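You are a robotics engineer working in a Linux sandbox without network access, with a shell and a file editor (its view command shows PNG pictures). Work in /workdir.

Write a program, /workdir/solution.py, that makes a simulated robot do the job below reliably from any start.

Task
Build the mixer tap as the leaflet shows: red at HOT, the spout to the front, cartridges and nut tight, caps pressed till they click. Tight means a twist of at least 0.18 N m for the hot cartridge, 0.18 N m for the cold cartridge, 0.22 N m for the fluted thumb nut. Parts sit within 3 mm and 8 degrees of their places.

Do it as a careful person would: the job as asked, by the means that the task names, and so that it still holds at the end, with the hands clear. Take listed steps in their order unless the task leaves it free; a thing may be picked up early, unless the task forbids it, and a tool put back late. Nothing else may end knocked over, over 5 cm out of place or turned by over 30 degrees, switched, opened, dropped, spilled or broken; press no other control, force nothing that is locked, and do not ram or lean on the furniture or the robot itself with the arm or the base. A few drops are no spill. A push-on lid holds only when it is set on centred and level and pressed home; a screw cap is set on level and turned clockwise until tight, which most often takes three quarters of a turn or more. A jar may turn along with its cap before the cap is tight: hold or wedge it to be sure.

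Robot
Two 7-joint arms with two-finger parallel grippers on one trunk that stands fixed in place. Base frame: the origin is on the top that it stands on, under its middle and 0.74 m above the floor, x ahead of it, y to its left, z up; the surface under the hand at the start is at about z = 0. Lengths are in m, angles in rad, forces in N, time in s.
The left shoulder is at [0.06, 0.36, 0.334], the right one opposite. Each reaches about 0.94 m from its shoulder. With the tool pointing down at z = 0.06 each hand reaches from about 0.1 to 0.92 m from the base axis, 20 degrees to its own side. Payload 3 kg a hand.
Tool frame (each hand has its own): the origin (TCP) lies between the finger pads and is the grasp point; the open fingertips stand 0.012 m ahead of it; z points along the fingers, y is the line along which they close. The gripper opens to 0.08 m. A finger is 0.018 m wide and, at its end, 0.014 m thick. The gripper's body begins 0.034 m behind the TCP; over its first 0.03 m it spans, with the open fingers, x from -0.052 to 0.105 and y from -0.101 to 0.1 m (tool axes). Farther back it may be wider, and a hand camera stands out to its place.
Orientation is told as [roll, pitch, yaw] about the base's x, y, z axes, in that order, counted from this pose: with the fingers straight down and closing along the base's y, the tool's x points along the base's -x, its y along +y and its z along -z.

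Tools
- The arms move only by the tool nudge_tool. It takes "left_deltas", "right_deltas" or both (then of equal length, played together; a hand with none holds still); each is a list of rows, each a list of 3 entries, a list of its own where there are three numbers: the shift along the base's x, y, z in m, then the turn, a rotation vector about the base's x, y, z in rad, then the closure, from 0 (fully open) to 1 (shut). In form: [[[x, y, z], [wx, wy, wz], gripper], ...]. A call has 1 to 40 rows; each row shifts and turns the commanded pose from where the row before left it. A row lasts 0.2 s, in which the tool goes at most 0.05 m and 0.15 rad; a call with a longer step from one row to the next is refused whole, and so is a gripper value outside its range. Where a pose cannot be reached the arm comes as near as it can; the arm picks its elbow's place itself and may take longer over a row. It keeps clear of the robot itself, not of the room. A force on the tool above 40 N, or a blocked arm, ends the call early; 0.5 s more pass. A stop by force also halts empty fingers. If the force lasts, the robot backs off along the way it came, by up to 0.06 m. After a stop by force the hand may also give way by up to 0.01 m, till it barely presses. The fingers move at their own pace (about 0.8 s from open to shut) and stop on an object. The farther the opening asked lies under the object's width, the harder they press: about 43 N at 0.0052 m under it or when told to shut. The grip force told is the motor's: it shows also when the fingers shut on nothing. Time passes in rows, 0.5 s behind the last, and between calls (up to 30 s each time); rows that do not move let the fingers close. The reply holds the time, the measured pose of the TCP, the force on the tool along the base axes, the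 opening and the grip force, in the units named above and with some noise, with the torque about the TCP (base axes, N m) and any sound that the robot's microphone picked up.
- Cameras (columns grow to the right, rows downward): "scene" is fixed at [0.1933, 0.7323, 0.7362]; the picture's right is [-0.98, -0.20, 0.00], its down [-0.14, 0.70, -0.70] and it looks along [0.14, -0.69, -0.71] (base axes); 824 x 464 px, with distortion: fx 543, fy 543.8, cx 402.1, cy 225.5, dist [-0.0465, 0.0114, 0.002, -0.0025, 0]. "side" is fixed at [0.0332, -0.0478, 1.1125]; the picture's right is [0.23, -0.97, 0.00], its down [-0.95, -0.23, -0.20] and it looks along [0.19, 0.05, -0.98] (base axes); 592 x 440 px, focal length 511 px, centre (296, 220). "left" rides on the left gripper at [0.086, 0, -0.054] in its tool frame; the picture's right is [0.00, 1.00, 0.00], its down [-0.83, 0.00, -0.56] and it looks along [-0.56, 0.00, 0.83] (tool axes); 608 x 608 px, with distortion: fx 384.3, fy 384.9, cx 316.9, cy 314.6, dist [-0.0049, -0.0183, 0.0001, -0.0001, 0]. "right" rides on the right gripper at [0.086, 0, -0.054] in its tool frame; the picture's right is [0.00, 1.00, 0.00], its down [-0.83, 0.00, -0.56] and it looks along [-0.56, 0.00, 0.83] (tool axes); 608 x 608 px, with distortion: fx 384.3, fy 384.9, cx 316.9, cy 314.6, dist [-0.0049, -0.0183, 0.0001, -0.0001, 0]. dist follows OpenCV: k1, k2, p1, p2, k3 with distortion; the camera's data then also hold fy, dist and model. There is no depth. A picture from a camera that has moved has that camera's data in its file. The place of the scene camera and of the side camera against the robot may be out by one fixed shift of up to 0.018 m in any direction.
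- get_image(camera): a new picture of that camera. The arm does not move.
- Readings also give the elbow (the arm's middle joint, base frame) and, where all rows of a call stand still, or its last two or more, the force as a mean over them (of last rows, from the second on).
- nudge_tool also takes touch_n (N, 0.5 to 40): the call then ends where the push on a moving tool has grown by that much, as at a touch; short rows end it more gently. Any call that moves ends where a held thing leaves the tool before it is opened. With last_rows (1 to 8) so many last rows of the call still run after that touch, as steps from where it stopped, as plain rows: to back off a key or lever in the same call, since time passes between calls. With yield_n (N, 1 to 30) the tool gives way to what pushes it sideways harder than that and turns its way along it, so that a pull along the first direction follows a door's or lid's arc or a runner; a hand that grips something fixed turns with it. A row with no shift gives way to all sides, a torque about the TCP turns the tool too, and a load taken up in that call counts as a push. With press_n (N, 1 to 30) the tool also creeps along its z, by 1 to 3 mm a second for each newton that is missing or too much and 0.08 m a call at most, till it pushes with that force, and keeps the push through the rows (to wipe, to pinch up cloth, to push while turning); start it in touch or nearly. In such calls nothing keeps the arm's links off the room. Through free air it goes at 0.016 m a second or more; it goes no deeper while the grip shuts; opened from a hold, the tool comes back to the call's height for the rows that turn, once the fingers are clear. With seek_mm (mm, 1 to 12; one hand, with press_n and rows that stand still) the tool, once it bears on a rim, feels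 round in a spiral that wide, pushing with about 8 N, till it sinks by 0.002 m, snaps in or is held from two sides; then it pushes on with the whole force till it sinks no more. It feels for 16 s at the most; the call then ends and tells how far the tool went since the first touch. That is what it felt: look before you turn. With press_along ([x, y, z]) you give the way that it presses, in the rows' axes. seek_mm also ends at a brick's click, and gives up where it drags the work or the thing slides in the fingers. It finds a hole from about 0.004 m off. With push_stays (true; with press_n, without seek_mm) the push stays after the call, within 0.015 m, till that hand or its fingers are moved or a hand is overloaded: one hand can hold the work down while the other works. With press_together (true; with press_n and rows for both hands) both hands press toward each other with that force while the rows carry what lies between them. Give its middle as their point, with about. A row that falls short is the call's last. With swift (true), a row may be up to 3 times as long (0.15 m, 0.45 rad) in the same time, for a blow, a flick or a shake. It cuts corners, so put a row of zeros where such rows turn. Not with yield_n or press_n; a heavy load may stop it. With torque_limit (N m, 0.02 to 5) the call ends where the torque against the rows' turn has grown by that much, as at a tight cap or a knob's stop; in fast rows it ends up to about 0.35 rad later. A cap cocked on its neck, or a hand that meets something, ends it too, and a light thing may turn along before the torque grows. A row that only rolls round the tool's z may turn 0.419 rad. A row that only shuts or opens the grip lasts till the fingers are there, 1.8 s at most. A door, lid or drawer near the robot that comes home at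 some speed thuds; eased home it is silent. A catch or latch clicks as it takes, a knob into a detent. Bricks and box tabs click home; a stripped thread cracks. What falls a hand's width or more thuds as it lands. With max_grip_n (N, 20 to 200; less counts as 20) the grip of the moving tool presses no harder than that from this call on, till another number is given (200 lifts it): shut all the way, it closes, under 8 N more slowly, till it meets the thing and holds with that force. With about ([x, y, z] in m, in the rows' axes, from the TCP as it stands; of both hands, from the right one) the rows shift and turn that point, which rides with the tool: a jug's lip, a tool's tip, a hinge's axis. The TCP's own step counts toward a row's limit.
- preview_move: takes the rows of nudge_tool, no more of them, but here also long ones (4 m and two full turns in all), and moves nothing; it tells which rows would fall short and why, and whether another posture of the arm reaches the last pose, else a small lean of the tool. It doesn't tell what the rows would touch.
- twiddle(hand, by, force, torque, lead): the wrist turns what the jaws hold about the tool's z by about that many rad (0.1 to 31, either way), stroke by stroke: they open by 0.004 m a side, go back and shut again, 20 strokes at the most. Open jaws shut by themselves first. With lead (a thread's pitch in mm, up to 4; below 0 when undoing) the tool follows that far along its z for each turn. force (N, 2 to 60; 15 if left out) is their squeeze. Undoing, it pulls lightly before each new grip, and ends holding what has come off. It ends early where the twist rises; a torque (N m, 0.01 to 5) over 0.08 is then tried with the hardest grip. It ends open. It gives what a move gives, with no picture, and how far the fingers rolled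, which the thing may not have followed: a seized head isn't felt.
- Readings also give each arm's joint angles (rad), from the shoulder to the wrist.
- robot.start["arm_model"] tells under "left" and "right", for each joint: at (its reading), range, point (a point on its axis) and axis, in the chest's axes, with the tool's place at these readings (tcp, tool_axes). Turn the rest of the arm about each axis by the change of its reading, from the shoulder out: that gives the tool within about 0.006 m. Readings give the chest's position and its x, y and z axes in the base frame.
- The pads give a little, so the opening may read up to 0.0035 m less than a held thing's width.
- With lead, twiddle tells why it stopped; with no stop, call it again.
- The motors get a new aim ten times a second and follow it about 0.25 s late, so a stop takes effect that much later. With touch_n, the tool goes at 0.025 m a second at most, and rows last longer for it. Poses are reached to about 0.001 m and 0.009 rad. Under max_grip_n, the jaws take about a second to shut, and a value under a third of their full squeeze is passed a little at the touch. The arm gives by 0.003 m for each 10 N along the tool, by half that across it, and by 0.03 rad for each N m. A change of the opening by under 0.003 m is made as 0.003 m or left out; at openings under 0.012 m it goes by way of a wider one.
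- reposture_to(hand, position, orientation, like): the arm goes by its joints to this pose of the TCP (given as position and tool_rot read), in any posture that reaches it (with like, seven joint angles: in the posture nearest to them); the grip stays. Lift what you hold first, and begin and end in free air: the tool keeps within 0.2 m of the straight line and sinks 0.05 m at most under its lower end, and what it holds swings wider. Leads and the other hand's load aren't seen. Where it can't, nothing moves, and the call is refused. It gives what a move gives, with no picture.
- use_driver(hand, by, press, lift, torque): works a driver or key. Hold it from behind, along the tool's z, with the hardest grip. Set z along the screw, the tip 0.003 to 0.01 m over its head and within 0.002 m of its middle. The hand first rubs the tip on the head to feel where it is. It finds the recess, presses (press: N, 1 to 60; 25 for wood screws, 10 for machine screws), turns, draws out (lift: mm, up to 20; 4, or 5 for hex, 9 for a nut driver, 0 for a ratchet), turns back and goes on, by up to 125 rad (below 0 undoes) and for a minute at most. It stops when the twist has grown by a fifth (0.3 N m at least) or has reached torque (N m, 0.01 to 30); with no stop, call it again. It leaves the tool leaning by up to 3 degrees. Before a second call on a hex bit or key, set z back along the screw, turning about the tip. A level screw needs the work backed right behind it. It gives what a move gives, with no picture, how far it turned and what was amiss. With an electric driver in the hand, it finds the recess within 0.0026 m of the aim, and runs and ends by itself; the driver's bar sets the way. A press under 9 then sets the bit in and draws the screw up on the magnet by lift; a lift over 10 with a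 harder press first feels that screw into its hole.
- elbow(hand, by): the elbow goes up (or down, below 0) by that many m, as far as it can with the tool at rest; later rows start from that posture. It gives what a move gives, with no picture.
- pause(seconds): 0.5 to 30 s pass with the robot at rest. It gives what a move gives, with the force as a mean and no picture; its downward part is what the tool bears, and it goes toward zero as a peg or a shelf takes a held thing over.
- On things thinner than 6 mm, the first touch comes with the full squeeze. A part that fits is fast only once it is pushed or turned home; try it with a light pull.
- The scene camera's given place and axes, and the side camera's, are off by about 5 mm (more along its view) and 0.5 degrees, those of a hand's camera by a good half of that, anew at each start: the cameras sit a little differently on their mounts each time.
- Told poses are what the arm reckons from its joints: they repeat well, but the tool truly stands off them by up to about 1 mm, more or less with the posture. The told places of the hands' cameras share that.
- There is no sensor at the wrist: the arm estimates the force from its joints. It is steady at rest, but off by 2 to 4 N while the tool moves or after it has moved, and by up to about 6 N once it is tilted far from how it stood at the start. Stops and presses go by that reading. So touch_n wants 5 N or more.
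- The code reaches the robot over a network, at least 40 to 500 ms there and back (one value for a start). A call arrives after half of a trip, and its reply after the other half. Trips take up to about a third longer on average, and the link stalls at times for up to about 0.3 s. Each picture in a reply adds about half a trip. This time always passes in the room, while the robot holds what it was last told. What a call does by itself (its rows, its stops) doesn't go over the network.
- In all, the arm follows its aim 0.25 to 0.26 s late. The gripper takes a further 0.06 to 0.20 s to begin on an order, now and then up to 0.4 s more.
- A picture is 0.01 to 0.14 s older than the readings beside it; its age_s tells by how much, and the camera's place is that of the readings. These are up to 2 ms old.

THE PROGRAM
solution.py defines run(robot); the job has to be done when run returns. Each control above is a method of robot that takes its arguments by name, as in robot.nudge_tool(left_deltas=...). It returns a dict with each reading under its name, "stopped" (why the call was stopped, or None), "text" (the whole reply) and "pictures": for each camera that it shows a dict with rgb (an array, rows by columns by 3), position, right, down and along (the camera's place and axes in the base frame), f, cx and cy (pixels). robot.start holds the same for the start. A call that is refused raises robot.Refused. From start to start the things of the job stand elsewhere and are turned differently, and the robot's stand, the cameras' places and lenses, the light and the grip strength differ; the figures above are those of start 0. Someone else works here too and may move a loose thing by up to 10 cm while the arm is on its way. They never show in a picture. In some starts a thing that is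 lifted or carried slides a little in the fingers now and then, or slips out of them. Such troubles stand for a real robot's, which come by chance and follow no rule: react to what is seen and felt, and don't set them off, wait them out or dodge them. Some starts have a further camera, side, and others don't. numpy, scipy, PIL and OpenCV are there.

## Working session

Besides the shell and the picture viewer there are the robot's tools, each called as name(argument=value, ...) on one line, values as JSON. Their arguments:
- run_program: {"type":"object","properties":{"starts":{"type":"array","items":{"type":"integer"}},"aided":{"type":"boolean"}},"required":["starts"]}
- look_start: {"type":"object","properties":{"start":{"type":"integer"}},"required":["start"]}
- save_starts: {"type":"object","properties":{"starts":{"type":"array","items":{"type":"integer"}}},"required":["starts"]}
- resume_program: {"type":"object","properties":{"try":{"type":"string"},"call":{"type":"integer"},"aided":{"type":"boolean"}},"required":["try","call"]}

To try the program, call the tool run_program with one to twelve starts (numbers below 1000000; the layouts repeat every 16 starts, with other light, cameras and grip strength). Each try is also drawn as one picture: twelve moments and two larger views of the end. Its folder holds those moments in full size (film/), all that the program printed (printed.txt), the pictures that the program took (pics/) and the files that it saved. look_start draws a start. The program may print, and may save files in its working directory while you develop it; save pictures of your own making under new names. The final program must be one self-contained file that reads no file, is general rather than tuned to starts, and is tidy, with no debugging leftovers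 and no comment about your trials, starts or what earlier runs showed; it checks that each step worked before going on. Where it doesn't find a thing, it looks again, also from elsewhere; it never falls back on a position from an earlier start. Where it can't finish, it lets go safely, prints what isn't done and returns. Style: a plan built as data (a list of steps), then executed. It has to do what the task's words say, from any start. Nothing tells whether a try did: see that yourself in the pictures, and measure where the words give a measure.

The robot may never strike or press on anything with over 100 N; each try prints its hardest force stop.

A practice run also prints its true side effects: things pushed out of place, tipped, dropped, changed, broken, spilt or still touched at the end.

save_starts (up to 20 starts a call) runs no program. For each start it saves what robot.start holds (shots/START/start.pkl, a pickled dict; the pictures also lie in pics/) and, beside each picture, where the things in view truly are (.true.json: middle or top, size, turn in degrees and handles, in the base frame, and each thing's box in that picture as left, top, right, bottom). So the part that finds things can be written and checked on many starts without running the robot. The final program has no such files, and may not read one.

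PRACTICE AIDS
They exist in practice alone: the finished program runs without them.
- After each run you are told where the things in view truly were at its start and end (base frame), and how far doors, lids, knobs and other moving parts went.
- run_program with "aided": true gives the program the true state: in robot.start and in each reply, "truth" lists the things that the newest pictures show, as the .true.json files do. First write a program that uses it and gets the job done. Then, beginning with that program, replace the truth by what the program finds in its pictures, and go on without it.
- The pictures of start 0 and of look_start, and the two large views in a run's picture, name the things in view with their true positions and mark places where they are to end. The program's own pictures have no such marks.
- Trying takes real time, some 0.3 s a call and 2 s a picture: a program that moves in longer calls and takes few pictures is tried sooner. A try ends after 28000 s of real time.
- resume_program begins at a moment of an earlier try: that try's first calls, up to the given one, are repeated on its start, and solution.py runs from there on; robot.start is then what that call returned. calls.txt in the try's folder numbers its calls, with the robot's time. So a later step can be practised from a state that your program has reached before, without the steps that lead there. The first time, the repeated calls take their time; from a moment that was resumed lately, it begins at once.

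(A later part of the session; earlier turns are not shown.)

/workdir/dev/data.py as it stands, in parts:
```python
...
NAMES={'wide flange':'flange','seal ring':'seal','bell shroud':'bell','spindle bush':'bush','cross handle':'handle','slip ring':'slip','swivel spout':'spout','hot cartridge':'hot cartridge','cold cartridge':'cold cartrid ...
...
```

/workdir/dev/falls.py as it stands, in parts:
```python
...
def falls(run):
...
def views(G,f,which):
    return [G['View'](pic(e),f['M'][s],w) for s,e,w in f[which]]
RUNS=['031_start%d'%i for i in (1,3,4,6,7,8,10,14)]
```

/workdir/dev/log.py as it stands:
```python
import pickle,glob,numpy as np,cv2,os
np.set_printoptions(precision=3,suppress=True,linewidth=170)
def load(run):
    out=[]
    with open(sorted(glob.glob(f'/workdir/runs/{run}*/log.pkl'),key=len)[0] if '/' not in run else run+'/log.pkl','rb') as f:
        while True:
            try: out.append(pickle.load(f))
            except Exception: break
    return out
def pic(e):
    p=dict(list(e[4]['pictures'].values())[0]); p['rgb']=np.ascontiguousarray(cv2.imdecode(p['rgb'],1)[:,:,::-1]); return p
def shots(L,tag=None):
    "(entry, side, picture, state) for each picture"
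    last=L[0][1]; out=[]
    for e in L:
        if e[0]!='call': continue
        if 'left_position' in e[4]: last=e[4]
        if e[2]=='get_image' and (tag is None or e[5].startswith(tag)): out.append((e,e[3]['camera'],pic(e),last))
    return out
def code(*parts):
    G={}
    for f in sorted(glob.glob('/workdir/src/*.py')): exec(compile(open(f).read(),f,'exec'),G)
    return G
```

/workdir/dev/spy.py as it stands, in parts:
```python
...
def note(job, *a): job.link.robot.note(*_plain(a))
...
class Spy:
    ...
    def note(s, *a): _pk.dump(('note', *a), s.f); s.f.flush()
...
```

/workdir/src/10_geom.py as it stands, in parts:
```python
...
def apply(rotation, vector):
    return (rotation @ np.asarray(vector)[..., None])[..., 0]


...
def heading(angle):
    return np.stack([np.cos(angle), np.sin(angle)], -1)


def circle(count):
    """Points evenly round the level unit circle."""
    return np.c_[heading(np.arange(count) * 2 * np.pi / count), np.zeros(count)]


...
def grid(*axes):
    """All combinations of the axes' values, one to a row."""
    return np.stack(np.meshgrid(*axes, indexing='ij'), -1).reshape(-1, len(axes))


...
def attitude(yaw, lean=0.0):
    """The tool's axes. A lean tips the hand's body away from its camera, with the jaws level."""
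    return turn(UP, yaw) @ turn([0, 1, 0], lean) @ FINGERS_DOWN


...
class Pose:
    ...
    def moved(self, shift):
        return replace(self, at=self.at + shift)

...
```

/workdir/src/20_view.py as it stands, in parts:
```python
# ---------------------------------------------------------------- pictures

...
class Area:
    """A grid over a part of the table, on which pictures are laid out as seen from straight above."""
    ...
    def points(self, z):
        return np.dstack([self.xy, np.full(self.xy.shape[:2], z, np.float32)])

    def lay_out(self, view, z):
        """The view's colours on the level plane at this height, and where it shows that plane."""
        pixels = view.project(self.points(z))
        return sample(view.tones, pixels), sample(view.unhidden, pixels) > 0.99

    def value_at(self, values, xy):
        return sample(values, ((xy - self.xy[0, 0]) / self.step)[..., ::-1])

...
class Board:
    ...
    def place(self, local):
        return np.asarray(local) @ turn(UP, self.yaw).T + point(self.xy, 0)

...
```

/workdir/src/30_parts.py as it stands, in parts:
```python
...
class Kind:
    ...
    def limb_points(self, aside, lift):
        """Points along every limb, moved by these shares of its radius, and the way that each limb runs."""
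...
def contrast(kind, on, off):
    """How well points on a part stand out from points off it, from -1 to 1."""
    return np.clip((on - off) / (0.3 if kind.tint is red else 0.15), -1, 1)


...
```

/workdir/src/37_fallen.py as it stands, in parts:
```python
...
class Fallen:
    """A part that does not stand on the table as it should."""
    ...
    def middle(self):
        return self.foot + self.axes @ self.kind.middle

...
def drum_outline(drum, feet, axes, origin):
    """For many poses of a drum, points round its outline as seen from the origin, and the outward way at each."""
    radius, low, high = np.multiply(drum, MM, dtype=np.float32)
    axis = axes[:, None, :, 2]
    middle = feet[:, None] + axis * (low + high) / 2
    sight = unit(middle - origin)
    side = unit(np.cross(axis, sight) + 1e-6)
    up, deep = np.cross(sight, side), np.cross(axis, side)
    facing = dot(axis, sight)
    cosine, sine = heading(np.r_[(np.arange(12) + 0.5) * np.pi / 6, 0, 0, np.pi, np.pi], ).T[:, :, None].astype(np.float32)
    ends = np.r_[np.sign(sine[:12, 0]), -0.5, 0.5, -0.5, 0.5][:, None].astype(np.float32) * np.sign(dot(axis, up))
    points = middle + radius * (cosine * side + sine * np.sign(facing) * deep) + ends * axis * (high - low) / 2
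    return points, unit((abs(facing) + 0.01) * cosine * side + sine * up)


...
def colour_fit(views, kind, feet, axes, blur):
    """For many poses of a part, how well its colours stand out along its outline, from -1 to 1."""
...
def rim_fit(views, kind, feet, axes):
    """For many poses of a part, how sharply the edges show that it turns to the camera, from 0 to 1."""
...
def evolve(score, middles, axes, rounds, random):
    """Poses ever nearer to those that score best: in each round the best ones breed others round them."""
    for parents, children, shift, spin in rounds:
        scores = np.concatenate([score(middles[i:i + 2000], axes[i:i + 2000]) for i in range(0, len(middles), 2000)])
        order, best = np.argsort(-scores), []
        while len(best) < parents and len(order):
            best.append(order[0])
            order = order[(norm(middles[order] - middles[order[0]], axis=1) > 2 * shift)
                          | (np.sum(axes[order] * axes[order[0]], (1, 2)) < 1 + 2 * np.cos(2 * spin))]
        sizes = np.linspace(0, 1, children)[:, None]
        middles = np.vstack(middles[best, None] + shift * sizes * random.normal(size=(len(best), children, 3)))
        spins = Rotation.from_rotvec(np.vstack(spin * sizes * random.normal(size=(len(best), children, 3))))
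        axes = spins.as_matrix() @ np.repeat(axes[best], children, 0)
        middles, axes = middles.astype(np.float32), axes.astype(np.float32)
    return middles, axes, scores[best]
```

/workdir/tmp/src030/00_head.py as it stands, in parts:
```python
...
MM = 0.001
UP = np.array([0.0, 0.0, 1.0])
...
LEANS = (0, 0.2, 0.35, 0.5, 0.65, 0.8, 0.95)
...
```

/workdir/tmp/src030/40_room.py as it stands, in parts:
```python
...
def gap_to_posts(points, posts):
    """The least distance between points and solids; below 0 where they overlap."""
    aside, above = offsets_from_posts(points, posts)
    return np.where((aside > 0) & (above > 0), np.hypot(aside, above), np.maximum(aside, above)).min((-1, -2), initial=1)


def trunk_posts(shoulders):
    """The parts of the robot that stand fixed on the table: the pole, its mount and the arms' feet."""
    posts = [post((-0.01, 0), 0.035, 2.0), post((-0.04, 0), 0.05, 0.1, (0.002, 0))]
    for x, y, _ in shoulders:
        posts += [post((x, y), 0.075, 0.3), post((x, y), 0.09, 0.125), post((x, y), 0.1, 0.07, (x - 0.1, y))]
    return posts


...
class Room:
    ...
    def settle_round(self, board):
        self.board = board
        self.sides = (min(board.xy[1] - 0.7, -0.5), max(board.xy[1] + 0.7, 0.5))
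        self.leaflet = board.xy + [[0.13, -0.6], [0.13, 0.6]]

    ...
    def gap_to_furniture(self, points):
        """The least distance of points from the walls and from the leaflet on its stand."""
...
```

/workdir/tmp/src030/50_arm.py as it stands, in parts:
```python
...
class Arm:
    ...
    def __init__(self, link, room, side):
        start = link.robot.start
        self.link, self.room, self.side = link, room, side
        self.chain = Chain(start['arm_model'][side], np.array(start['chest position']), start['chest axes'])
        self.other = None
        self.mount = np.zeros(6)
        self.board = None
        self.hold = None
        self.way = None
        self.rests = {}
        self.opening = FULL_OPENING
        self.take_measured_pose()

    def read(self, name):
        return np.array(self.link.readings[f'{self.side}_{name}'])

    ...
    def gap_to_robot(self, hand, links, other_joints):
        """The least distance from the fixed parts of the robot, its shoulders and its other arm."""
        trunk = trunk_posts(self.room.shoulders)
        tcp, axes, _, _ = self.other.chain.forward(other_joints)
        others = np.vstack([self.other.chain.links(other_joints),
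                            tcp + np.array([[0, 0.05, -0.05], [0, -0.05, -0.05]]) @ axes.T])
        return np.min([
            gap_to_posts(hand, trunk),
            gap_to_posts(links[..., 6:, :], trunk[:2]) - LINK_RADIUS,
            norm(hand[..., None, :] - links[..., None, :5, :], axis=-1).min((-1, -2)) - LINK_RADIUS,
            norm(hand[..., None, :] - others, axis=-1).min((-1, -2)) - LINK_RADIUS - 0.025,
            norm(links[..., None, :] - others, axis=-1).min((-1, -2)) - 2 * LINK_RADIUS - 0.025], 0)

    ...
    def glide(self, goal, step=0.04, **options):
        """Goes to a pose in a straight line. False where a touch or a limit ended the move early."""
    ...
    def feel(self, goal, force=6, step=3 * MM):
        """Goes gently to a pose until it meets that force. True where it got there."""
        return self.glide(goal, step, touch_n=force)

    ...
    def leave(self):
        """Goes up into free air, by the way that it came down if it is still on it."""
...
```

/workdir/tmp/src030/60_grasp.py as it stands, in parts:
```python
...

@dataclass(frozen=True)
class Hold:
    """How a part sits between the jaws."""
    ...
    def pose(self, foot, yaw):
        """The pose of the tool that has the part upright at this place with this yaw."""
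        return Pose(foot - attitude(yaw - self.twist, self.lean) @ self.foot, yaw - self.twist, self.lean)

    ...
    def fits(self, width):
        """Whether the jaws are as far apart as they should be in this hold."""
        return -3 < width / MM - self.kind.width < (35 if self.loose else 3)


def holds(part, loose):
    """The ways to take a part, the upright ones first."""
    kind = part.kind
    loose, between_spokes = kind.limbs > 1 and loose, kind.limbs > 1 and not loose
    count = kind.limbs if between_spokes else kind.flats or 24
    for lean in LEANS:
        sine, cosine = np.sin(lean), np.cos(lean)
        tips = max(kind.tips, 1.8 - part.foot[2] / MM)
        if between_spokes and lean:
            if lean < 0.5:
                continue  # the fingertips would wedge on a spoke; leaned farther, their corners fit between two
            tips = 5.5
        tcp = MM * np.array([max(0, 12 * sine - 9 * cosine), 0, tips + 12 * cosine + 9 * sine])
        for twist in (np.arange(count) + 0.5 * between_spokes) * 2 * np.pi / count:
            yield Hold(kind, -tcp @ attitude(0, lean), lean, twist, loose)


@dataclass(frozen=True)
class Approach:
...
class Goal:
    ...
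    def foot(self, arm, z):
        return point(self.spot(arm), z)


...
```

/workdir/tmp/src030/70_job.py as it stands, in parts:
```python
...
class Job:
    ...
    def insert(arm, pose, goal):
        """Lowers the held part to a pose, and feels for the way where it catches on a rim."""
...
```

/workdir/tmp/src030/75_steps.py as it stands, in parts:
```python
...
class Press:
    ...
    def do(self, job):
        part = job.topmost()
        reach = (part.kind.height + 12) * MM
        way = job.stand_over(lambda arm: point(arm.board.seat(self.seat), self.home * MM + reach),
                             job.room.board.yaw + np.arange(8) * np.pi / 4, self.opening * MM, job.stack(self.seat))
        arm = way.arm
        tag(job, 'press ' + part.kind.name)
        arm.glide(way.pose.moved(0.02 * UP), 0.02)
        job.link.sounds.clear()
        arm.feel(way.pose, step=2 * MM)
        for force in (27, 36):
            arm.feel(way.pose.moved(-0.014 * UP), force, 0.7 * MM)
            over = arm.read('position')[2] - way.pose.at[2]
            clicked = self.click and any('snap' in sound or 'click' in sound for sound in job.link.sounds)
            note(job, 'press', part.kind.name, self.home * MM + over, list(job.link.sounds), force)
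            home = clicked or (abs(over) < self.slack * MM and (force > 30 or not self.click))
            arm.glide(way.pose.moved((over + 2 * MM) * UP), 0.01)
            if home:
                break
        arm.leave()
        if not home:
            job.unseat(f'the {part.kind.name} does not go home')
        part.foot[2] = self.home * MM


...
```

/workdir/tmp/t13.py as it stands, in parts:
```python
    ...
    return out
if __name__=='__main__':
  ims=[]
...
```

View /workdir/tmp/a.png

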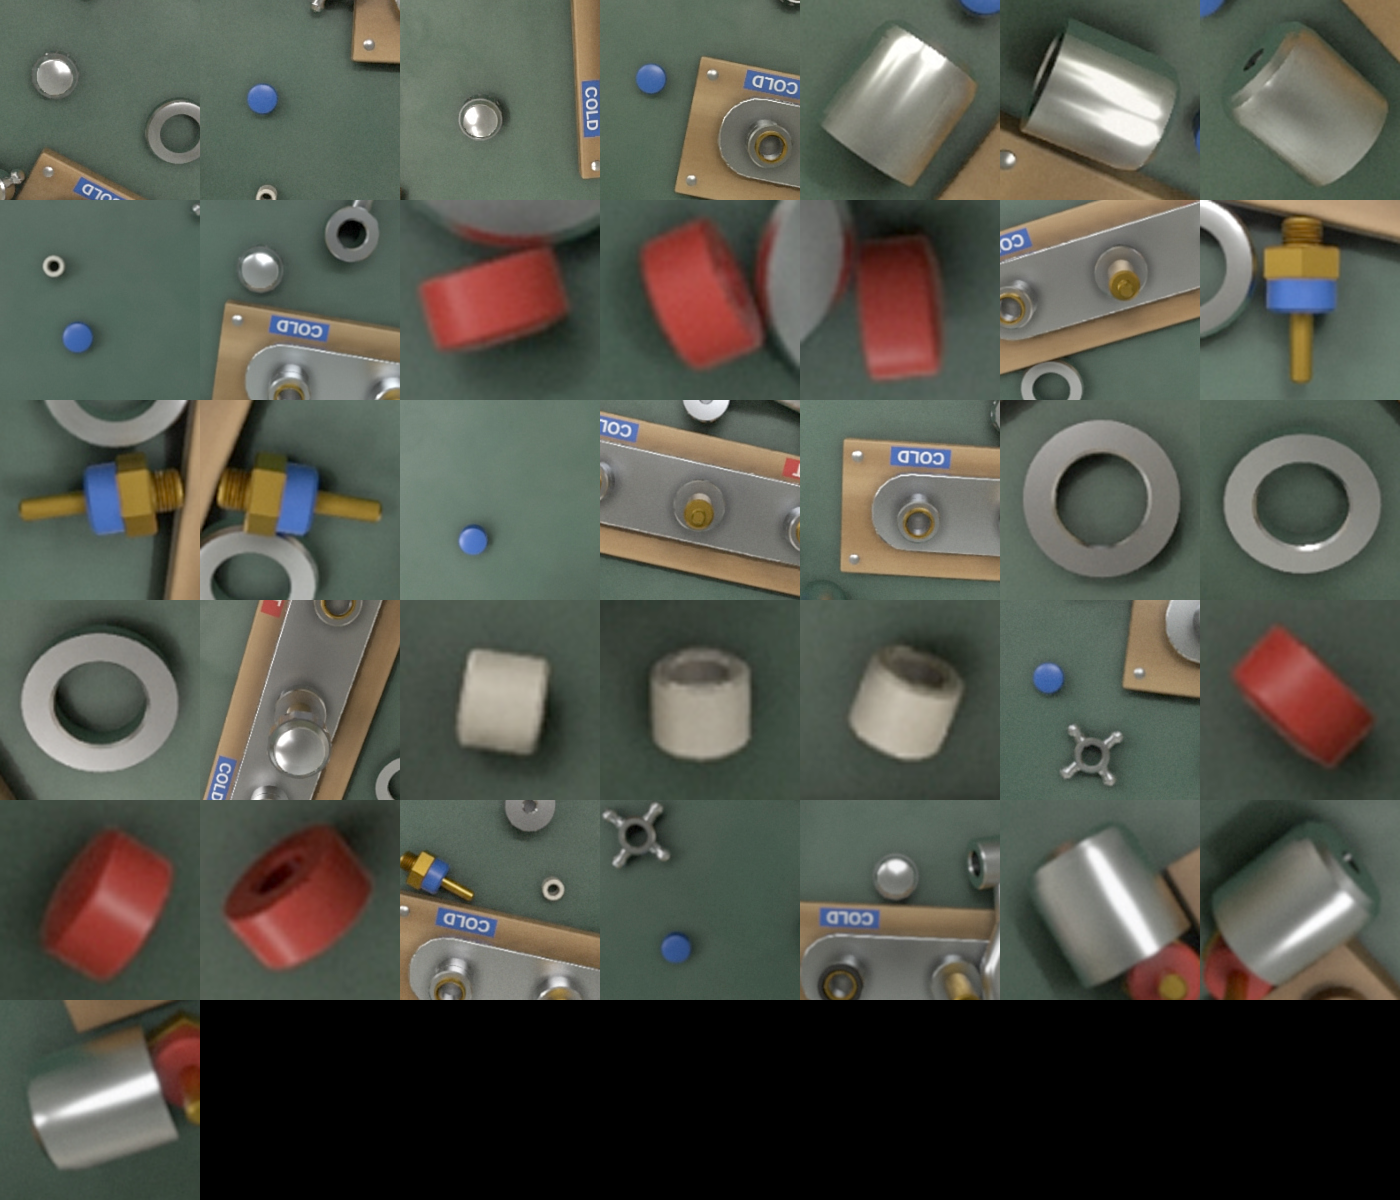

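```bash
cd /workdir && cat tmp/t23.py tmp/t24.py dev/drop_job.py dev/data.py
```

```text
import sys; sys.path.insert(0,'/workdir/dev')
from falls import *; from mont import mont
G=code(); ims=[]
for run in RUNS:
    for f in falls(run):
        t=f['truth']
        if not t or f['kind'].split()[-1] not in sys.argv[1].split(','): continue
        if (t['tilt']==0 or (t['tilt']==180 and f['kind']!='flange')) and t['foot_top_z'][0]<0.002: continue
        for v in views(G,f,'close')[:2]:
            u=v.project(np.array(t['centre'])).round().astype(int); im=cv2.copyMakeBorder(v.rgb[:,:,::-1],90,90,90,90,0)[u[1]+15:u[1]+165,u[0]+15:u[0]+165].copy()
            cv2.putText(im,f"{run[9:]}:{f['n']} {t['tilt']}",(2,12),0,0.4,(0,255,255),1); ims.append(im)
print(len(ims)); mont(ims,'tmp/a.png',cols=8,scale=1.2,rot=False)
import sys; sys.path.insert(0,'/workdir/dev')
from falls import *; from mont import mont
G=code(); ims=[]
want={('4',282):28,('8',465):28,('8',212):28,('8',98):60,('3',258):60,('14',579):60,('6',287):60}
for run in RUNS:
    for f in falls(run):
        t=f['truth']; k=(run[9:],f['n'])
        if k in want:
            h=want[k]
            for v in views(G,f,'close')[:3]:
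                u=v.project(np.array(t['centre'])).round().astype(int); im=cv2.copyMakeBorder(v.rgb[:,:,::-1],90,90,90,90,0)[u[1]+90-h:u[1]+90+h,u[0]+90-h:u[0]+90+h].copy()
                ims.append(cv2.resize(im,(200,200),interpolation=cv2.INTER_CUBIC))
        if f['kind'] in('nut','blue cap'):
            v=views(G,f,'wide')[-1]; u=v.project(np.array([*f['foot'][:2],0])).round().astype(int); h=100
            ims.append(cv2.copyMakeBorder(v.rgb[:,:,::-1],200,200,200,200,0)[u[1]+200-h:u[1]+200+h,u[0]+200-h:u[0]+200+h].copy())
print(len(ims)); mont(ims,'tmp/a.png',cols=7,scale=1,rot=False)
def run(robot):
    robot = Spy(robot); job = Job(robot); Survey().do(job)
    rng = np.random.default_rng(int(job.arms[0].mount[0] * 1e7) % 10000)
    known = {}
    steps = [s for s in PLAN if isinstance(s, Fit)]
    for i in rng.permutation(len(steps)):
        step = steps[i]
        try:
            job.room.lost_near = None
            job.recover()
            kind = KINDS[step.part]; count = kind.limbs or 18
            yaws = job.room.board.yaw + step.yaw + np.arange(count) * 2 * np.pi / count
            goal = Goal(lambda arm: arm.board.seat(step.seat), step.entry * MM, step.caught * MM, step.home * MM, yaws, step.push)
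            if not job.room.of_kind(kind): continue
            arm = job.fetch(kind, goal); hold = arm.hold
            way = delivery(arm, hold, goal, [])
            low = hold.foot_at(way.pose.at, way.pose.axes)[2]
            over = way.pose.moved((goal.entry + 6 * MM - low) * UP)
            poses = next(filter(arm.can_follow, arm.low_ways(over)), None)
            if poses is None or not arm.can_glide(*poses):
                job.put_aside(arm); continue
            starts = [(arm.pose.at, arm.axes)] + [(pose.at, pose.axes) for pose in poses]
            rows = [row for start, pose in zip(starts, poses + [over]) for row in arm.rows(*start, pose, 0.02)]
            k = int(rng.integers(1, len(rows) + 1))
            tag(job, 'carry ' + kind.name)
            opening = float(arm.read('width')) + 0.008
            rows = rows[:k] + [[r[0], r[1], 1 - opening / 0.08] for r in (rows[k:] + [arm.row()] * 3)[:3]]
            arm.hold = None; arm.way = None; arm.opening = opening
            for first in range(0, len(rows), 40): arm.nudge(rows[first:first + 40])
            arm.take_measured_pose(); at = arm.pose.at
            note(job, 'drop', kind.name, at, hold.foot_at(at, arm.axes), k, len(rows), step.seat)
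            arm.leave()
            target = point(at, 0); found = None
            for dist, yaw in ((0.36, 0.6), (0.3, -0.6)):
                for v in job.look_over([target], dist, yaw): pass
            last = job.link.call('get_image', camera=job.arms[0].side)
            names = {'flange': 'flange', 'seal': 'seal', 'bell': 'bell', 'bush': 'bush', 'handle': 'handle', 'slip ring': 'slip', 'spout': 'spout', 'nut': 'nut'}
            key = names.get(kind.name, 'cap' if 'cap' in kind.name else kind.name)
            old = [p.foot[:2] for p in job.room.parts]
            new = [t for t in last['truth'] if key in t['name'] and (key == 'spout' or min([norm(o - t['centre'][:2]) for o in old] + [1]) > 0.006)]
            if new:
                t = min(new, key=lambda t: norm(at[:2] - t['centre'][:2])); known[tuple(t['centre'])] = t
                known = {tuple(k): v for k, v in known.items()}
                note(job, 'fell', kind.name, t)
                print(kind.name, (hold.foot_at(at, arm.axes) * 1e3).round(), '->', t['centre'], t['tilt'])
                c = np.array(t['centre'])
                for dist, yaw, leans in ((0.22, 0, (0.6, 0.45, 0.75, 0.3)), (0.22, 1.4, (0.1, 0.3, 0.5)), (0.22, -1.4, (0.1, 0.3, 0.5))):
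                    tag(job, 'close ' + kind.name)
                    job.arms[0].look_at(c, dist, yaw, leans)
                blob = Kind('blob', 1, 500 * max(t['size']), 1000 * t['foot_top_z'][1], pale, 1, ((1, 1),), (), 0, 0)
                job.room.parts.append(Part(blob, point(c, 0)))
            else:
                print(kind.name, 'not seen')
        except Trouble as e:
            print('trouble', step, e)
    job.finish(); robot.close()
import sys; sys.path.insert(0,'/workdir/dev')
from log import *
NAMES={'wide flange':'flange','seal ring':'seal','bell shroud':'bell','spindle bush':'bush','cross handle':'handle','slip ring':'slip','swivel spout':'spout','hot cartridge':'hot cartridge','cold cartridge':'cold cartridge','index cap':'cap','fluted thumb nut':'nut'}
SURV=['024_start1','024_start2','024_start5','024_start6','026_start3','026_start4','026_start9','026_start11','026_start12','026_start13','026_start15']
def survey(run,G,tags=('tile','cal','board')):
    L=load(run); M={e[2]:e[3] for e in L if e[0]=='note' and e[1]=='mount'}; B={e[2]:e[4] for e in L if e[0]=='note' and e[1]=='mount'}
    V=[]; T={}
    for e,side,p,st in shots(L):
        for t in e[4].get('truth') or []: T.setdefault((t['name'],round(t['centre'][0],2),round(t['centre'][1],2)),t)
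        if e[5] in tags:
            v=G['View'](p,M[side],st[side+'_width']); v.side=side; v.tag=e[5]; V.append(v)
    return V,list(T.values()),G['Board'](*B['left'])
```

```bash
cd /workdir && python - <<'E'
import re
p='src/60_grasp.py'; s=open(p).read()
old=s[s.index('def holds(part, loose):'):s.index('@dataclass(frozen=True)\nclass Approach')]
new='''def holds(part, loose):
    """The ways to take an upright part, those with the fingers straight down first."""
    kind = part.kind
    by_spokes, between_spokes = kind.limbs > 1 and loose, kind.limbs > 1 and not loose
    count = 4 if kind.limbs and not loose else kind.flats or (12 if kind.limbs == 1 else 24)
    for lean in LEANS:
        sine, cosine = np.sin(lean), np.cos(lean)
        tips = max(kind.tips, 1.8 - part.foot[2] / MM)
        if between_spokes and lean:
            if lean < 0.5:
                continue  # the fingertips would wedge on a spoke; leaned farther, their corners fit between two
            tips = 5.5
        tcp = MM * np.array([max(0, 12 * sine - 9 * cosine), 0, tips + 12 * cosine + 9 * sine])
        for twist in (np.arange(count) + 0.5 * (kind.limbs and not by_spokes)) * 2 * np.pi / count:
            yield Hold(kind, -tcp @ attitude(0, lean), lean, twist, by_spokes)


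'''
s=s.replace(old,new)
s=s.replace("(35 if self.loose else 3)","(35 if self.loose else 4.5 if self.kind.flats else 3)")
open(p,'w').write(s)
p='src/75_steps.py'; s=open(p).read()
old=s[s.index("        arm.feel(way.pose, step=2 * MM)\n        for force in (27, 36):"):s.index("        arm.leave()\n        if not home:")]
new='''        for force in (6, 14, 27, 36):
            arm.feel(way.pose.moved(-0.014 * UP), force, 2 * MM if force < 10 else 0.7 * MM)
            over = arm.read('position')[2] - way.pose.at[2]
            clicked = self.click and any('snap' in sound or 'click' in sound for sound in job.link.sounds)
            note(job, 'press', part.kind.name, self.home * MM + over, list(job.link.sounds), force)
            home = clicked or (abs(over) < self.slack * MM and force > (30 if self.click else 10))
            arm.glide(way.pose.moved((over + 2 * MM) * UP), 0.01)
            if home:
                break
'''
s=s.replace(old,new)
open(p,'w').write(s)
E
cat > tmp/t25.py <<'E'
import sys; sys.path.insert(0,'/workdir/dev')
from log import *
for run in sorted(glob.glob('runs/030_start*')):
    if not os.path.isdir(run): continue
    L=load(run)
    print(run,[(e[2][:3],round(e[3]*1e3,1),len(e[4]),e[5]) for e in L if e[0]=='note' and e[1]=='press'])
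    out=[]
    for e in L:
        if e[0]=='call' and e[5].startswith('press') and e[2]=='nudge_tool' and e[3].get('touch_n')==6:
            s='left' if 'left_deltas' in e[3] else 'right'
            out.append((e[5][6:9],round(e[4][s+'_position'][2]*1e3-(26 if 'han' in e[5] else 24),1),bool(e[4]['stopped'])))
    print('    ',out)
E
python tmp/t25.py
cat > tmp/t26.py <<'E'
import sys; sys.path.insert(0,'/workdir/dev')
from falls import *
for run in RUNS:
    print(run,[(f['kind'][:4],int(1e3*np.linalg.norm(f['foot'][:2]-f['truth']['centre'][:2])),f['truth']['tilt']) for f in falls(run) if f['truth']])
E
python tmp/t26.py
```

```text
runs/030_start0 [('han', np.float64(77.5), 0, 27), ('han', np.float64(77.4), 0, 27), ('red', np.float64(92.3), 1, 27), ('blu', np.float64(92.1), 1, 27)]
     [('han', 82.4, True), ('han', 86.1, True), ('red', 93.4, True), ('blu', 93.1, False)]
runs/030_start10 [('han', np.float64(77.1), 0, 27), ('han', np.float64(77.3), 0, 27), ('red', np.float64(91.5), 1, 27), ('blu', np.float64(91.5), 1, 27)]
     [('han', 86.1, True), ('han', 77.6, False), ('red', 92.8, True), ('blu', 92.7, True)]
runs/030_start11 [('han', np.float64(77.5), 0, 27), ('han', np.float64(77.4), 0, 27), ('red', np.float64(91.7), 1, 27), ('blu', np.float64(91.8), 1, 27)]
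     [('han', 84.9, True), ('han', 77.6, False), ('red', 92.9, True), ('blu', 92.9, True)]
runs/030_start12 [('han', np.float64(77.3), 0, 27), ('han', np.float64(78.1), 0, 27), ('red', np.float64(91.9), 1, 27), ('blu', np.float64(91.7), 1, 27)]
     [('han', 85.2, True), ('han', 86.2, True), ('red', 92.7, False), ('blu', 93.1, True)]
runs/030_start13 []
     []
runs/030_start14 [('han', np.float64(77.2), 0, 27), ('han', np.float64(77.8), 0, 27), ('red', np.float64(91.7), 1, 27), ('blu', np.float64(91.6), 1, 27)]
     [('han', 85.9, True), ('han', 85.4, True), ('red', 92.7, False), ('blu', 92.8, True)]
runs/030_start15 [('han', np.float64(77.3), 0, 27), ('han', np.float64(77.4), 0, 27), ('red', np.float64(91.7), 1, 27), ('blu', np.float64(91.7), 1, 27)]
     [('han', 77.7, False), ('han', 77.9, False), ('red', 93.1, True), ('blu', 93.0, False)]
runs/030_start2 []
     []
runs/030_start5 [('han', np.float64(77.2), 0, 27), ('han', np.float64(77.3), 0, 27), ('red', np.float64(91.7), 1, 27), ('blu', np.float64(91.8), 1, 27)]
     [('han', 85.5, True), ('han', 85.7, True), ('red', 93.0, False), ('blu', 92.9, True)]
runs/030_start9 [('han', np.float64(78.7), 0, 27), ('han', np.float64(77.5), 0, 36), ('han', np.float64(77.6), 0, 27), ('red', np.float64(91.8), 1, 27), ('blu', np.float64(91.6), 1, 27)]
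     [('han', 77.9, False), ('han', 78.2, False), ('red', 93.0, True), ('blu', 92.7, False)]
031_start1 [('bush', 50, 0), ('flan', 85, 0), ('hand', 63, 26), ('bell', 42, 0)]
031_start3 [('hot ', 20, 111), ('flan', 2, 16), ('spou', 154, 90), ('slip', 160, 180), ('seal', 28, 0), ('red ', 26, 0), ('bush', 52, 90), ('bell', 40, 90), ('hand', 24, 0), ('flan', 40, 0), ('cold', 28, 0), ('hand', 99, 0)]
031_start4 [('hand', 42, 0), ('bell', 20, 0), ('slip', 60, 180), ('seal', 38, 0), ('bush', 54, 88), ('seal', 36, 0), ('flan', 32, 0), ('bush', 28, 90), ('red ', 179, 90), ('hot ', 1, 0), ('spou', 62, 13), ('slip', 61, 0), ('cold', 16, 108)]
031_start6 [('bell', 32, 0), ('flan', 46, 0), ('spou', 84, 90), ('red ', 34, 0), ('hand', 102, 0), ('bush', 19, 0), ('flan', 126, 0), ('seal', 34, 34), ('slip', 20, 146), ('cold', 93, 90), ('seal', 23, 180), ('slip', 112, 180)]
031_start7 [('spou', 39, 0), ('seal', 29, 17), ('hand', 28, 0), ('bell', 9, 26), ('hand', 43, 0), ('slip', 84, 29), ('slip', 37, 0), ('bush', 16, 0), ('bell', 180, 90), ('seal', 87, 180), ('cold', 1, 0), ('red ', 26, 0)]
031_start8 [('seal', 49, 8), ('flan', 92, 180), ('bell', 7, 0), ('slip', 63, 158), ('spou', 147, 99), ('bush', 66, 90), ('bush', 186, 90), ('hand', 33, 0), ('bell', 7, 0), ('hand', 44, 0), ('flan', 115, 0), ('slip', 42, 0), ('hot ', 44, 0), ('seal', 43, 0), ('cold', 32, 93), ('red ', 188, 90)]
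031_start10 [('slip', 58, 0), ('cold', 59, 90), ('flan', 42, 0), ('slip', 43, 0), ('flan', 38, 0), ('seal', 48, 52), ('red ', 79, 0), ('hand', 34, 0), ('hot ', 57, 93), ('bush', 43, 180), ('hand', 1, 0), ('bush', 19, 90), ('bell', 1, 0), ('spou', 52, 13), ('bell', 104, 90)]
031_start14 [('hand', 24, 0), ('bush', 77, 0), ('bush', 58, 90), ('seal', 0, 0), ('red ', 28, 0), ('seal', 30, 0), ('hot ', 31, 0), ('spou', 27, 79), ('slip', 26, 0), ('slip', 40, 27), ('flan', 42, 0), ('bell', 167, 90), ('hand', 45, 0)]
```

```bash
cd /workdir && sed -n '/^def holds/,/^@dataclass/p' src/60_grasp.py && sed -n '/^class Press/,/^@dataclass/p' src/75_steps.py && dev/mk.sh && python - <<'E'
import sys; sys.path.insert(0,'/workdir/dev')
from falls import *
f=falls(RUNS[1])[0]
print(f['truth']); print(f['B'])
for k,t in list(f['seen'].items())[:20]: print(t['name'],t['centre'],t['size'],t['foot_top_z'],t['tilt'],t.get('turn'))
E
```

```text
def holds(part, loose):
    """The ways to take an upright part, those with the fingers straight down first."""
    kind = part.kind
    by_spokes, between_spokes = kind.limbs > 1 and loose, kind.limbs > 1 and not loose
    count = 4 if kind.limbs and not loose else kind.flats or (12 if kind.limbs == 1 else 24)
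    for lean in LEANS:
        sine, cosine = np.sin(lean), np.cos(lean)
        tips = max(kind.tips, 1.8 - part.foot[2] / MM)
        if between_spokes and lean:
            if lean < 0.5:
                continue  # the fingertips would wedge on a spoke; leaned farther, their corners fit between two
            tips = 5.5
        tcp = MM * np.array([max(0, 12 * sine - 9 * cosine), 0, tips + 12 * cosine + 9 * sine])
        for twist in (np.arange(count) + 0.5 * (kind.limbs and not by_spokes)) * 2 * np.pi / count:
            yield Hold(kind, -tcp @ attitude(0, lean), lean, twist, by_spokes)


@dataclass(frozen=True)
class Press:
    """Presses the topmost part of a seat home with the fingertips."""
    seat: str
    opening: float
    home: float
    slack: float    # how far over its home it may end
    click: bool = False

    def __str__(self):
        return f'press the part on the {self.seat} seat home'

    def do(self, job):
        part = job.topmost()
        reach = (part.kind.height + 12) * MM
        way = job.stand_over(lambda arm: point(arm.board.seat(self.seat), self.home * MM + reach),
                             job.room.board.yaw + np.arange(8) * np.pi / 4, self.opening * MM, job.stack(self.seat))
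        arm = way.arm
        tag(job, 'press ' + part.kind.name)
        arm.glide(way.pose.moved(0.02 * UP), 0.02)
        job.link.sounds.clear()
        for force in (6, 14, 27, 36):
            arm.feel(way.pose.moved(-0.014 * UP), force, 2 * MM if force < 10 else 0.7 * MM)
            over = arm.read('position')[2] - way.pose.at[2]
            clicked = self.click and any('snap' in sound or 'click' in sound for sound in job.link.sounds)
            note(job, 'press', part.kind.name, self.home * MM + over, list(job.link.sounds), force)
            home = clicked or (abs(over) < self.slack * MM and force > (30 if self.click else 10))
            arm.glide(way.pose.moved((over + 2 * MM) * UP), 0.01)
            if home:
                break
        arm.leave()
        if not home:
            job.unseat(f'the {part.kind.name} does not go home')
        part.foot[2] = self.home * MM


@dataclass(frozen=True)
1986 solution.py
None
{'left': [array([0.369, 0.07 ]), np.float64(-0.0036420059065254457)], 'right': [array([0.369, 0.07 ]), np.float64(-0.0008747517937299949)]}
wide flange [0.185, 0.187, 0.005] [0.052, 0.052, 0.01] [0.0, 0.01] 0 None
seal ring [0.313, 0.402, 0.027] [0.03, 0.03, 0.005] [0.024, 0.029] 0 None
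bell shroud [0.388, 0.514, 0.022] [0.041, 0.041, 0.043] [0.0, 0.043] 0 None
spindle bush [0.476, 0.382, 0.006] [0.015, 0.015, 0.012] [0.0, 0.013] 0 None
cross handle [0.071, 0.174, 0.007] [0.057, 0.057, 0.014] [0.0, 0.014] 0 None
slip ring [0.276, 0.301, 0.027] [0.034, 0.034, 0.005] [0.024, 0.029] 0 None
wide flange [0.496, -0.331, 0.005] [0.052, 0.052, 0.01] [0.0, 0.01] 0 None
seal ring [0.144, -0.079, 0.027] [0.03, 0.03, 0.005] [0.024, 0.029] 0 None
bell shroud [0.487, -0.15, 0.022] [0.041, 0.041, 0.043] [0.0, 0.043] 0 None
spindle bush [0.17, 0.012, 0.006] [0.015, 0.015, 0.012] [0.0, 0.013] 0 None
cross handle [0.241, -0.387, 0.007] [0.057, 0.057, 0.014] [0.0, 0.014] 0 None
slip ring [0.114, -0.183, 0.027] [0.034, 0.034, 0.005] [0.024, 0.029] 0 None
swivel spout [0.273, 0.155, 0.023] [0.036, 0.136, 0.046] [0.0, 0.046] 0 None
hot cartridge [0.294, 0.352, 0.034] [0.029, 0.025, 0.056] [0.006, 0.063] 0 None
index cap [0.537, 0.289, 0.006] [0.022, 0.022, 0.012] [0.0, 0.012] 0 None
cold cartridge [0.129, -0.131, 0.034] [0.029, 0.025, 0.056] [0.006, 0.063] 0 None
```

```bash
cd /workdir && cat > src/45_sift.py <<'E'
# ---------------------------------------------------------------- finding a part that fell

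class Ground:
    """How high the known things stand round a place: what a part that fell there may lie on."""

    def __init__(self, room, near, reach):
        self.area = area = Area(near[:2], reach, 1.5 * MM)
        self.heights = np.zeros(area.xy.shape[:2], np.float32)
        for *ends, radius, top in sorted(room.posts(), key=lambda solid: solid[5]):
            cells = np.rint((np.reshape(ends, (2, 2)) - area.xy[0, 0]) / area.step).astype(int)[:, ::-1].tolist()
            cv2.line(self.heights, *cells, float(top), int(2 * radius / area.step))
        points = area.points(0.0)[..., None, :]
        self.open = (room.gap_to_furniture(points) > 0) & (gap_to_posts(points, trunk_posts(room.shoulders)) > 0)

    def clearance(self, kind, feet, axes):
        """For many poses of a part, how far it is above what is under it."""
        radius, low, high = kind.drum
        core = np.vstack([MM * (0.75 * radius * circle(8) + end * UP) for end in (low, high)])
        core, hull = (points.astype(np.float32) @ axes.swapaxes(1, 2) + feet[:, None] for points in (core, kind.hull()))
        return np.minimum((core[..., 2] - self.area.value_at(self.heights, core[..., :2])).min(1), hull[..., 2].min(1))

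    def tinted_places(self, views, kind):
        """The places round which all views that show them have much of a part's colour."""
        size, shares = int(2 * kind.drum[0] * MM / self.area.step), []
        for view in views:
            tones, seen = self.area.lay_out(view, self.heights + min(kind.drum[0], kind.height / 2) * MM)
            values = kind.tint(tones)
            if seen.any():
                standing_out = contrast(kind, values, np.median(values[seen])) > 0.7
                shares.append(np.where(seen, cv2.blur(standing_out.astype(np.float32), (size, size)), 2))
        least = np.min(shares + [np.full(self.heights.shape, 2)], 0)
        return self.area.xy[self.open & (least > 0.12) & (least < 2)]

    def strew(self, kind, places, random):
        """Middles and axes of a part as it might have come to rest at each place."""
        tilts = random.choice([0, np.pi / 2, np.pi, np.nan], len(places), p=[0.15, 0.25, 0.05, 0.55])
        tilts = np.where(np.isnan(tilts), random.triangular(0, 0.4, np.pi, len(places)), tilts)
        first, last = random.uniform(0, 2 * np.pi, (2, len(places)))
        axes = Rotation.from_euler('zyz', np.c_[first, tilts, last]).as_matrix().astype(np.float32)
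        middles = np.c_[places, np.zeros(len(places), np.float32)]
        middles[:, 2] -= self.clearance(kind, middles - apply(axes, kind.middle), axes)
        return middles, axes


def pose_score(views, kind, ground, blur, edges):
    """A function that tells how well poses of a part, by their middles and axes, fit the views and the ground."""
    def score(middles, axes):
        feet = (middles - apply(axes, kind.middle)).astype(np.float32)
        clear = ground.clearance(kind, feet, axes) / MM
        total = 0.5 * colour_fit(views, kind, feet, axes, blur) - 0.03 * np.clip(np.maximum(-clear - 3, clear - 10), 0, 30)
        return total + (rim_fit(views, kind, feet, axes) if edges else 0)
    return score


def locate(views, kind, ground):
    """The likeliest poses of a part that lies anyhow on the ground, the best first."""
    random = np.random.default_rng(len(views))
    places = ground.tinted_places(views, kind)
    if not len(places):
        return []
    size = min(3, kind.height / 3) * MM
    strewn = [ground.strew(kind, random.choice(places, 5000), random) for _ in range(min(16, len(places) // 100 + 2))]
    middles, axes = (np.vstack(some) for some in zip(*strewn))
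    middles, axes, _ = evolve(pose_score(views, kind, ground, size, False), middles, axes,
                              [(200, 50, 3 * MM, 0.25), (80, 60, 2 * MM, 0.15)], random)
    middles, axes, scores = evolve(pose_score(views, kind, ground, size / 2, True), middles, axes,
                                   [(40, 60, 1.5 * MM, 0.12), (20, 60, MM, 0.08), (8, 1, 8 * MM, 9)], random)
    return [Fallen(kind, middle - some @ kind.middle, some, score) for middle, some, score in zip(middles, axes, scores)]


def inspect(views, guess, ground):
    """The pose of a part, fitted to close views, from a guess that may have it the wrong way round."""
    kind, random = guess.kind, np.random.default_rng(len(views))
    middles, axes = ground.strew(kind, (guess.middle[:2] + random.normal(0, 4 * MM, (4000, 2))).astype(np.float32), random)
    flipped = guess.axes @ Rotation.from_euler('zx', grid(np.arange(8) * np.pi / 4, [0, np.pi])).as_matrix()
    middles, axes = np.vstack([middles, np.tile(guess.middle, (16, 1))]), np.vstack([axes, flipped])
    size = min(3, kind.height / 3) * MM
    middles, axes, _ = evolve(pose_score(views, kind, ground, size / 2, False), middles, axes, [(60, 50, 2 * MM, 0.15)], random)
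    middles, axes, scores = evolve(
        pose_score(views, kind, ground, size / 3, True), middles, axes,
        [(30, 60, MM, 0.1), (16, 80, 0.7 * MM, 0.06), (8, 100, 0.4 * MM, 0.04), (4, 100, 0.2 * MM, 0.02), (1, 1, MM, 9)], random)
    return Fallen(kind, middles[0] - axes[0] @ kind.middle, axes[0], scores[0])


E
python - <<'E'
p='/workdir/src/37_fallen.py'; s=open(p).read()
s=s.rstrip('\n')+'\n\n\n'
s=s.replace("heading(np.r_[(np.arange(12) + 0.5) * np.pi / 6, 0, 0, np.pi, np.pi], )","heading(np.r_[(np.arange(12) + 0.5) * np.pi / 6, 0, 0, np.pi, np.pi])")
s=s.replace("sizes = np.linspace(0, 1, children)[:, None]","sizes = np.sqrt(np.arange(children) / children)[:, None]")
open(p,'w').write(s)
p='/workdir/src/20_view.py'; s=open(p).read()
s=s.replace("np.full(self.xy.shape[:2], z, np.float32)])","np.broadcast_to(np.float32(z), self.xy.shape[:2])])")
open(p,'w').write(s)
E
cat > dev/cases.py <<'E'
"Fall cases with the room as it was known."
import sys; sys.path.insert(0,'/workdir/dev')
from falls import *
from data import NAMES
def cases(run):
    L=load(run); first={}
    for e in L:
        if e[0]=='note' and e[1]=='plan': break
        if e[0]=='call':
            for t in e[4].get('truth') or []: first.setdefault((t['name'],round(t['centre'][0],2),round(t['centre'][1],2)),t)
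    T=list(first.values()); racks=[]
    for c in T:
        if 'cartridge' in c['name']:
            s=min((t for t in T if t['name']=='seal ring'),key=lambda t:np.linalg.norm(np.subtract(t['centre'],c['centre'])))
            d=np.subtract(s['centre'],c['centre']); racks.append((np.array(c['centre'][:2]),np.arctan2(d[1],d[0])))
    model=L[0][1]['arm_model']; out=[]
    for f in falls(run):
        f['racks']=racks; f['shoulders']=[np.array(model[s]['point'][1])+L[0][1]['chest position'] for s in('left','right')]
        f['others']=list({(t['name'],tuple(np.round(t['centre'],2))):t for s,e,w in f['wide'] for t in e[4]['truth'] if t['name'] in NAMES and not(f['truth'] and t['name']==f['truth']['name'] and np.linalg.norm(np.subtract(t['centre'],f['truth']['centre']))<0.004)}.values())
        out.append(f)
    return out
class Blob:
    def __init__(s,p): s.p=p
    def posts(s): return s.p
def room_of(G,f):
    r=G['Room']((-1,1),None); r.settle_round(G['Board'](*f['B']['left'])); r.leaflet=r.leaflet+[0.08,0]; r.shoulders=f['shoulders']
    r.racks=[G['Rack'](*k) for k in f['racks']]
    for t in f['others']:
        if 'spout' in t['name']:
            r.parts.append(Blob([G['post'](t['centre'],0.02,t['foot_top_z'][1])]))
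        else: r.parts.append(Blob([G['post'](t['centre'],min(max(t['size'][:2])/2,0.026),t['foot_top_z'][1])]))
    return r
if __name__=='__main__':
    C=[f for run in RUNS for f in cases(run)]
    for f in C:
        f.pop('seen')
        for k in('wide','close'): f[k]=[(s,(0,0,0,0,{'pictures':e[4]['pictures']}),w) for s,e,w in f[k]]
    pickle.dump(C,open('/workdir/tmp/cases.pkl','wb')); print(len(C))
E
python dev/cases.py
cat > dev/evalfall.py <<'E'
import sys,time; sys.path.insert(0,'/workdir/dev')
from cases import *
from multiprocessing import Pool
cv2.setNumThreads(1)
G=code(); C=pickle.load(open('/workdir/tmp/cases.pkl','rb'))
def mid(p):
    h=p.foot+p.kind.hull()@p.axes.T if not p.kind.limbs==1 else np.vstack([p.foot+p.kind.hull()[:24]@p.axes.T,p.foot+p.kind.limb_points(0,0)[0]@p.axes.T*1.15])
    return (h.min(0)+h.max(0))/2
def one(i):
    f=C[i]; kind=G['KINDS'][f['kind']]; t=f['truth']; t0=time.time()
    room=room_of(G,f); ground=G['Ground'](room,f['foot'],0.22)
    found=G['locate'](views(G,f,'wide'),kind,ground); t1=time.time()
    err=[np.linalg.norm(mid(p)-t['centre'])*1e3 for p in found]
    lim=25 if kind.limbs==1 else 8
    rank=next((k for k,e in enumerate(err) if e<lim),-1)
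    s=f"{i:3d} {f['run'][9:]:>2} {f['kind']:14} z{t['foot_top_z'][0]*1e3:3.0f} t{t['tilt']:3d} | rank {rank:2d} "
    best=None
    if rank>=0:
        p=found[rank]; wrong=max([q.score for q,e in zip(found,err) if e>lim*2]+[0])
        s+=f"sc {p.score:.2f} wrong {wrong:.2f} e{err[rank]:4.1f} t{np.degrees(p.tilt):3.0f} "
        V=views(G,f,'close')
        if V:
            best=q=G['inspect'](V,p,ground)
            dt=np.degrees(q.tilt)-t['tilt']
            if not kind.under: dt=min(dt,180-np.degrees(q.tilt)-t['tilt'],key=abs)
            s+=f"| {len(V)} sc {q.score:.2f} e{np.linalg.norm(mid(q)-t['centre'])*1e3:4.1f} dt{dt:4.0f} {'BAD' if abs(dt)>8 else ''}"
    else: s+=f"top {found[0].score if found else 0:.2f} MISS"
    return s+f" ({t1-t0:.0f}+{time.time()-t1:.0f}s)", [(p.foot,p.axes,p.score) for p in found], best and (best.foot,best.axes,best.score)
if __name__=='__main__':
    a=sys.argv[1] if len(sys.argv)>1 else ''
    I=[int(x) for x in a.split(',')] if a[:1].isdigit() else [i for i,f in enumerate(C) if f['truth'] and any(k in f['kind'] for k in a.split(','))]
    if len(sys.argv)>2: I=[i for i in I if C[i]['truth']['tilt'] not in(0,180) or C[i]['truth']['foot_top_z'][0]>0.002]
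    I.sort(key=lambda i:C[i]['kind'].split()[-1]); R={}
    with Pool(2) as P:
        for i,(s,found,best) in zip(I,P.imap(one,I)): print(s,flush=True); R[i]=found,best
    pickle.dump(R,open('/workdir/tmp/evalfall.pkl','wb'))
E
export OMP_NUM_THREADS=1 OPENBLAS_NUM_THREADS=1; time python dev/evalfall.py flange
```

```text
126
  1  1 flange         z  0 t  0 | rank  0 sc 1.18 wrong 0.00 e 2.3 t  3 | 3 sc 1.19 e 0.5 dt   2  (4+1s)
 19  3 flange         z -2 t 16 | rank  0 sc 1.25 wrong 0.00 e 5.2 t 12 | 3 sc 1.10 e 1.0 dt   2  (4+1s)
 28  3 flange         z  0 t  0 | rank  0 sc 1.25 wrong 0.00 e 1.0 t  6 | 3 sc 1.12 e 0.5 dt   1  (4+1s)
 39  4 flange         z  0 t  0 | rank  0 sc 1.24 wrong 0.00 e 0.8 t  8 | 3 sc 1.17 e 0.9 dt   2  (4+1s)
 47  6 flange         z  0 t  0 | rank  0 sc 1.18 wrong 0.00 e 1.5 t  2 | 3 sc 1.18 e 1.0 dt   1  (4+1s)
 53  6 flange         z  0 t  0 | rank  0 sc 1.17 wrong 0.00 e 1.3 t  5 | 3 sc 1.27 e 1.7 dt   1  (5+1s)
 78  8 flange         z  0 t180 | rank  0 sc 1.23 wrong 0.00 e 1.5 t176 | 3 sc 1.12 e 0.7 dt  -5  (4+1s)
 88  8 flange         z  0 t  0 | rank  0 sc 1.18 wrong 0.00 e 3.1 t  2 | 3 sc 1.15 e 0.5 dt   1  (5+1s)
 97 10 flange         z  0 t  0 | rank  0 sc 1.23 wrong 0.00 e 1.0 t  8 | 3 sc 1.15 e 0.9 dt   1  (4+1s)
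 99 10 flange         z  0 t  0 | rank  0 sc 1.26 wrong 0.00 e 1.8 t  1 | 3 sc 1.29 e 1.1 dt   3  (4+1s)
123 14 flange         z  0 t  0 | rank  0 sc 1.24 wrong 0.00 e 0.9 t  5 | 3 sc 1.22 e 1.2 dt   3  (4+1s)
real	0m31.121s
user	0m56.740s
sys	0m0.787s
```

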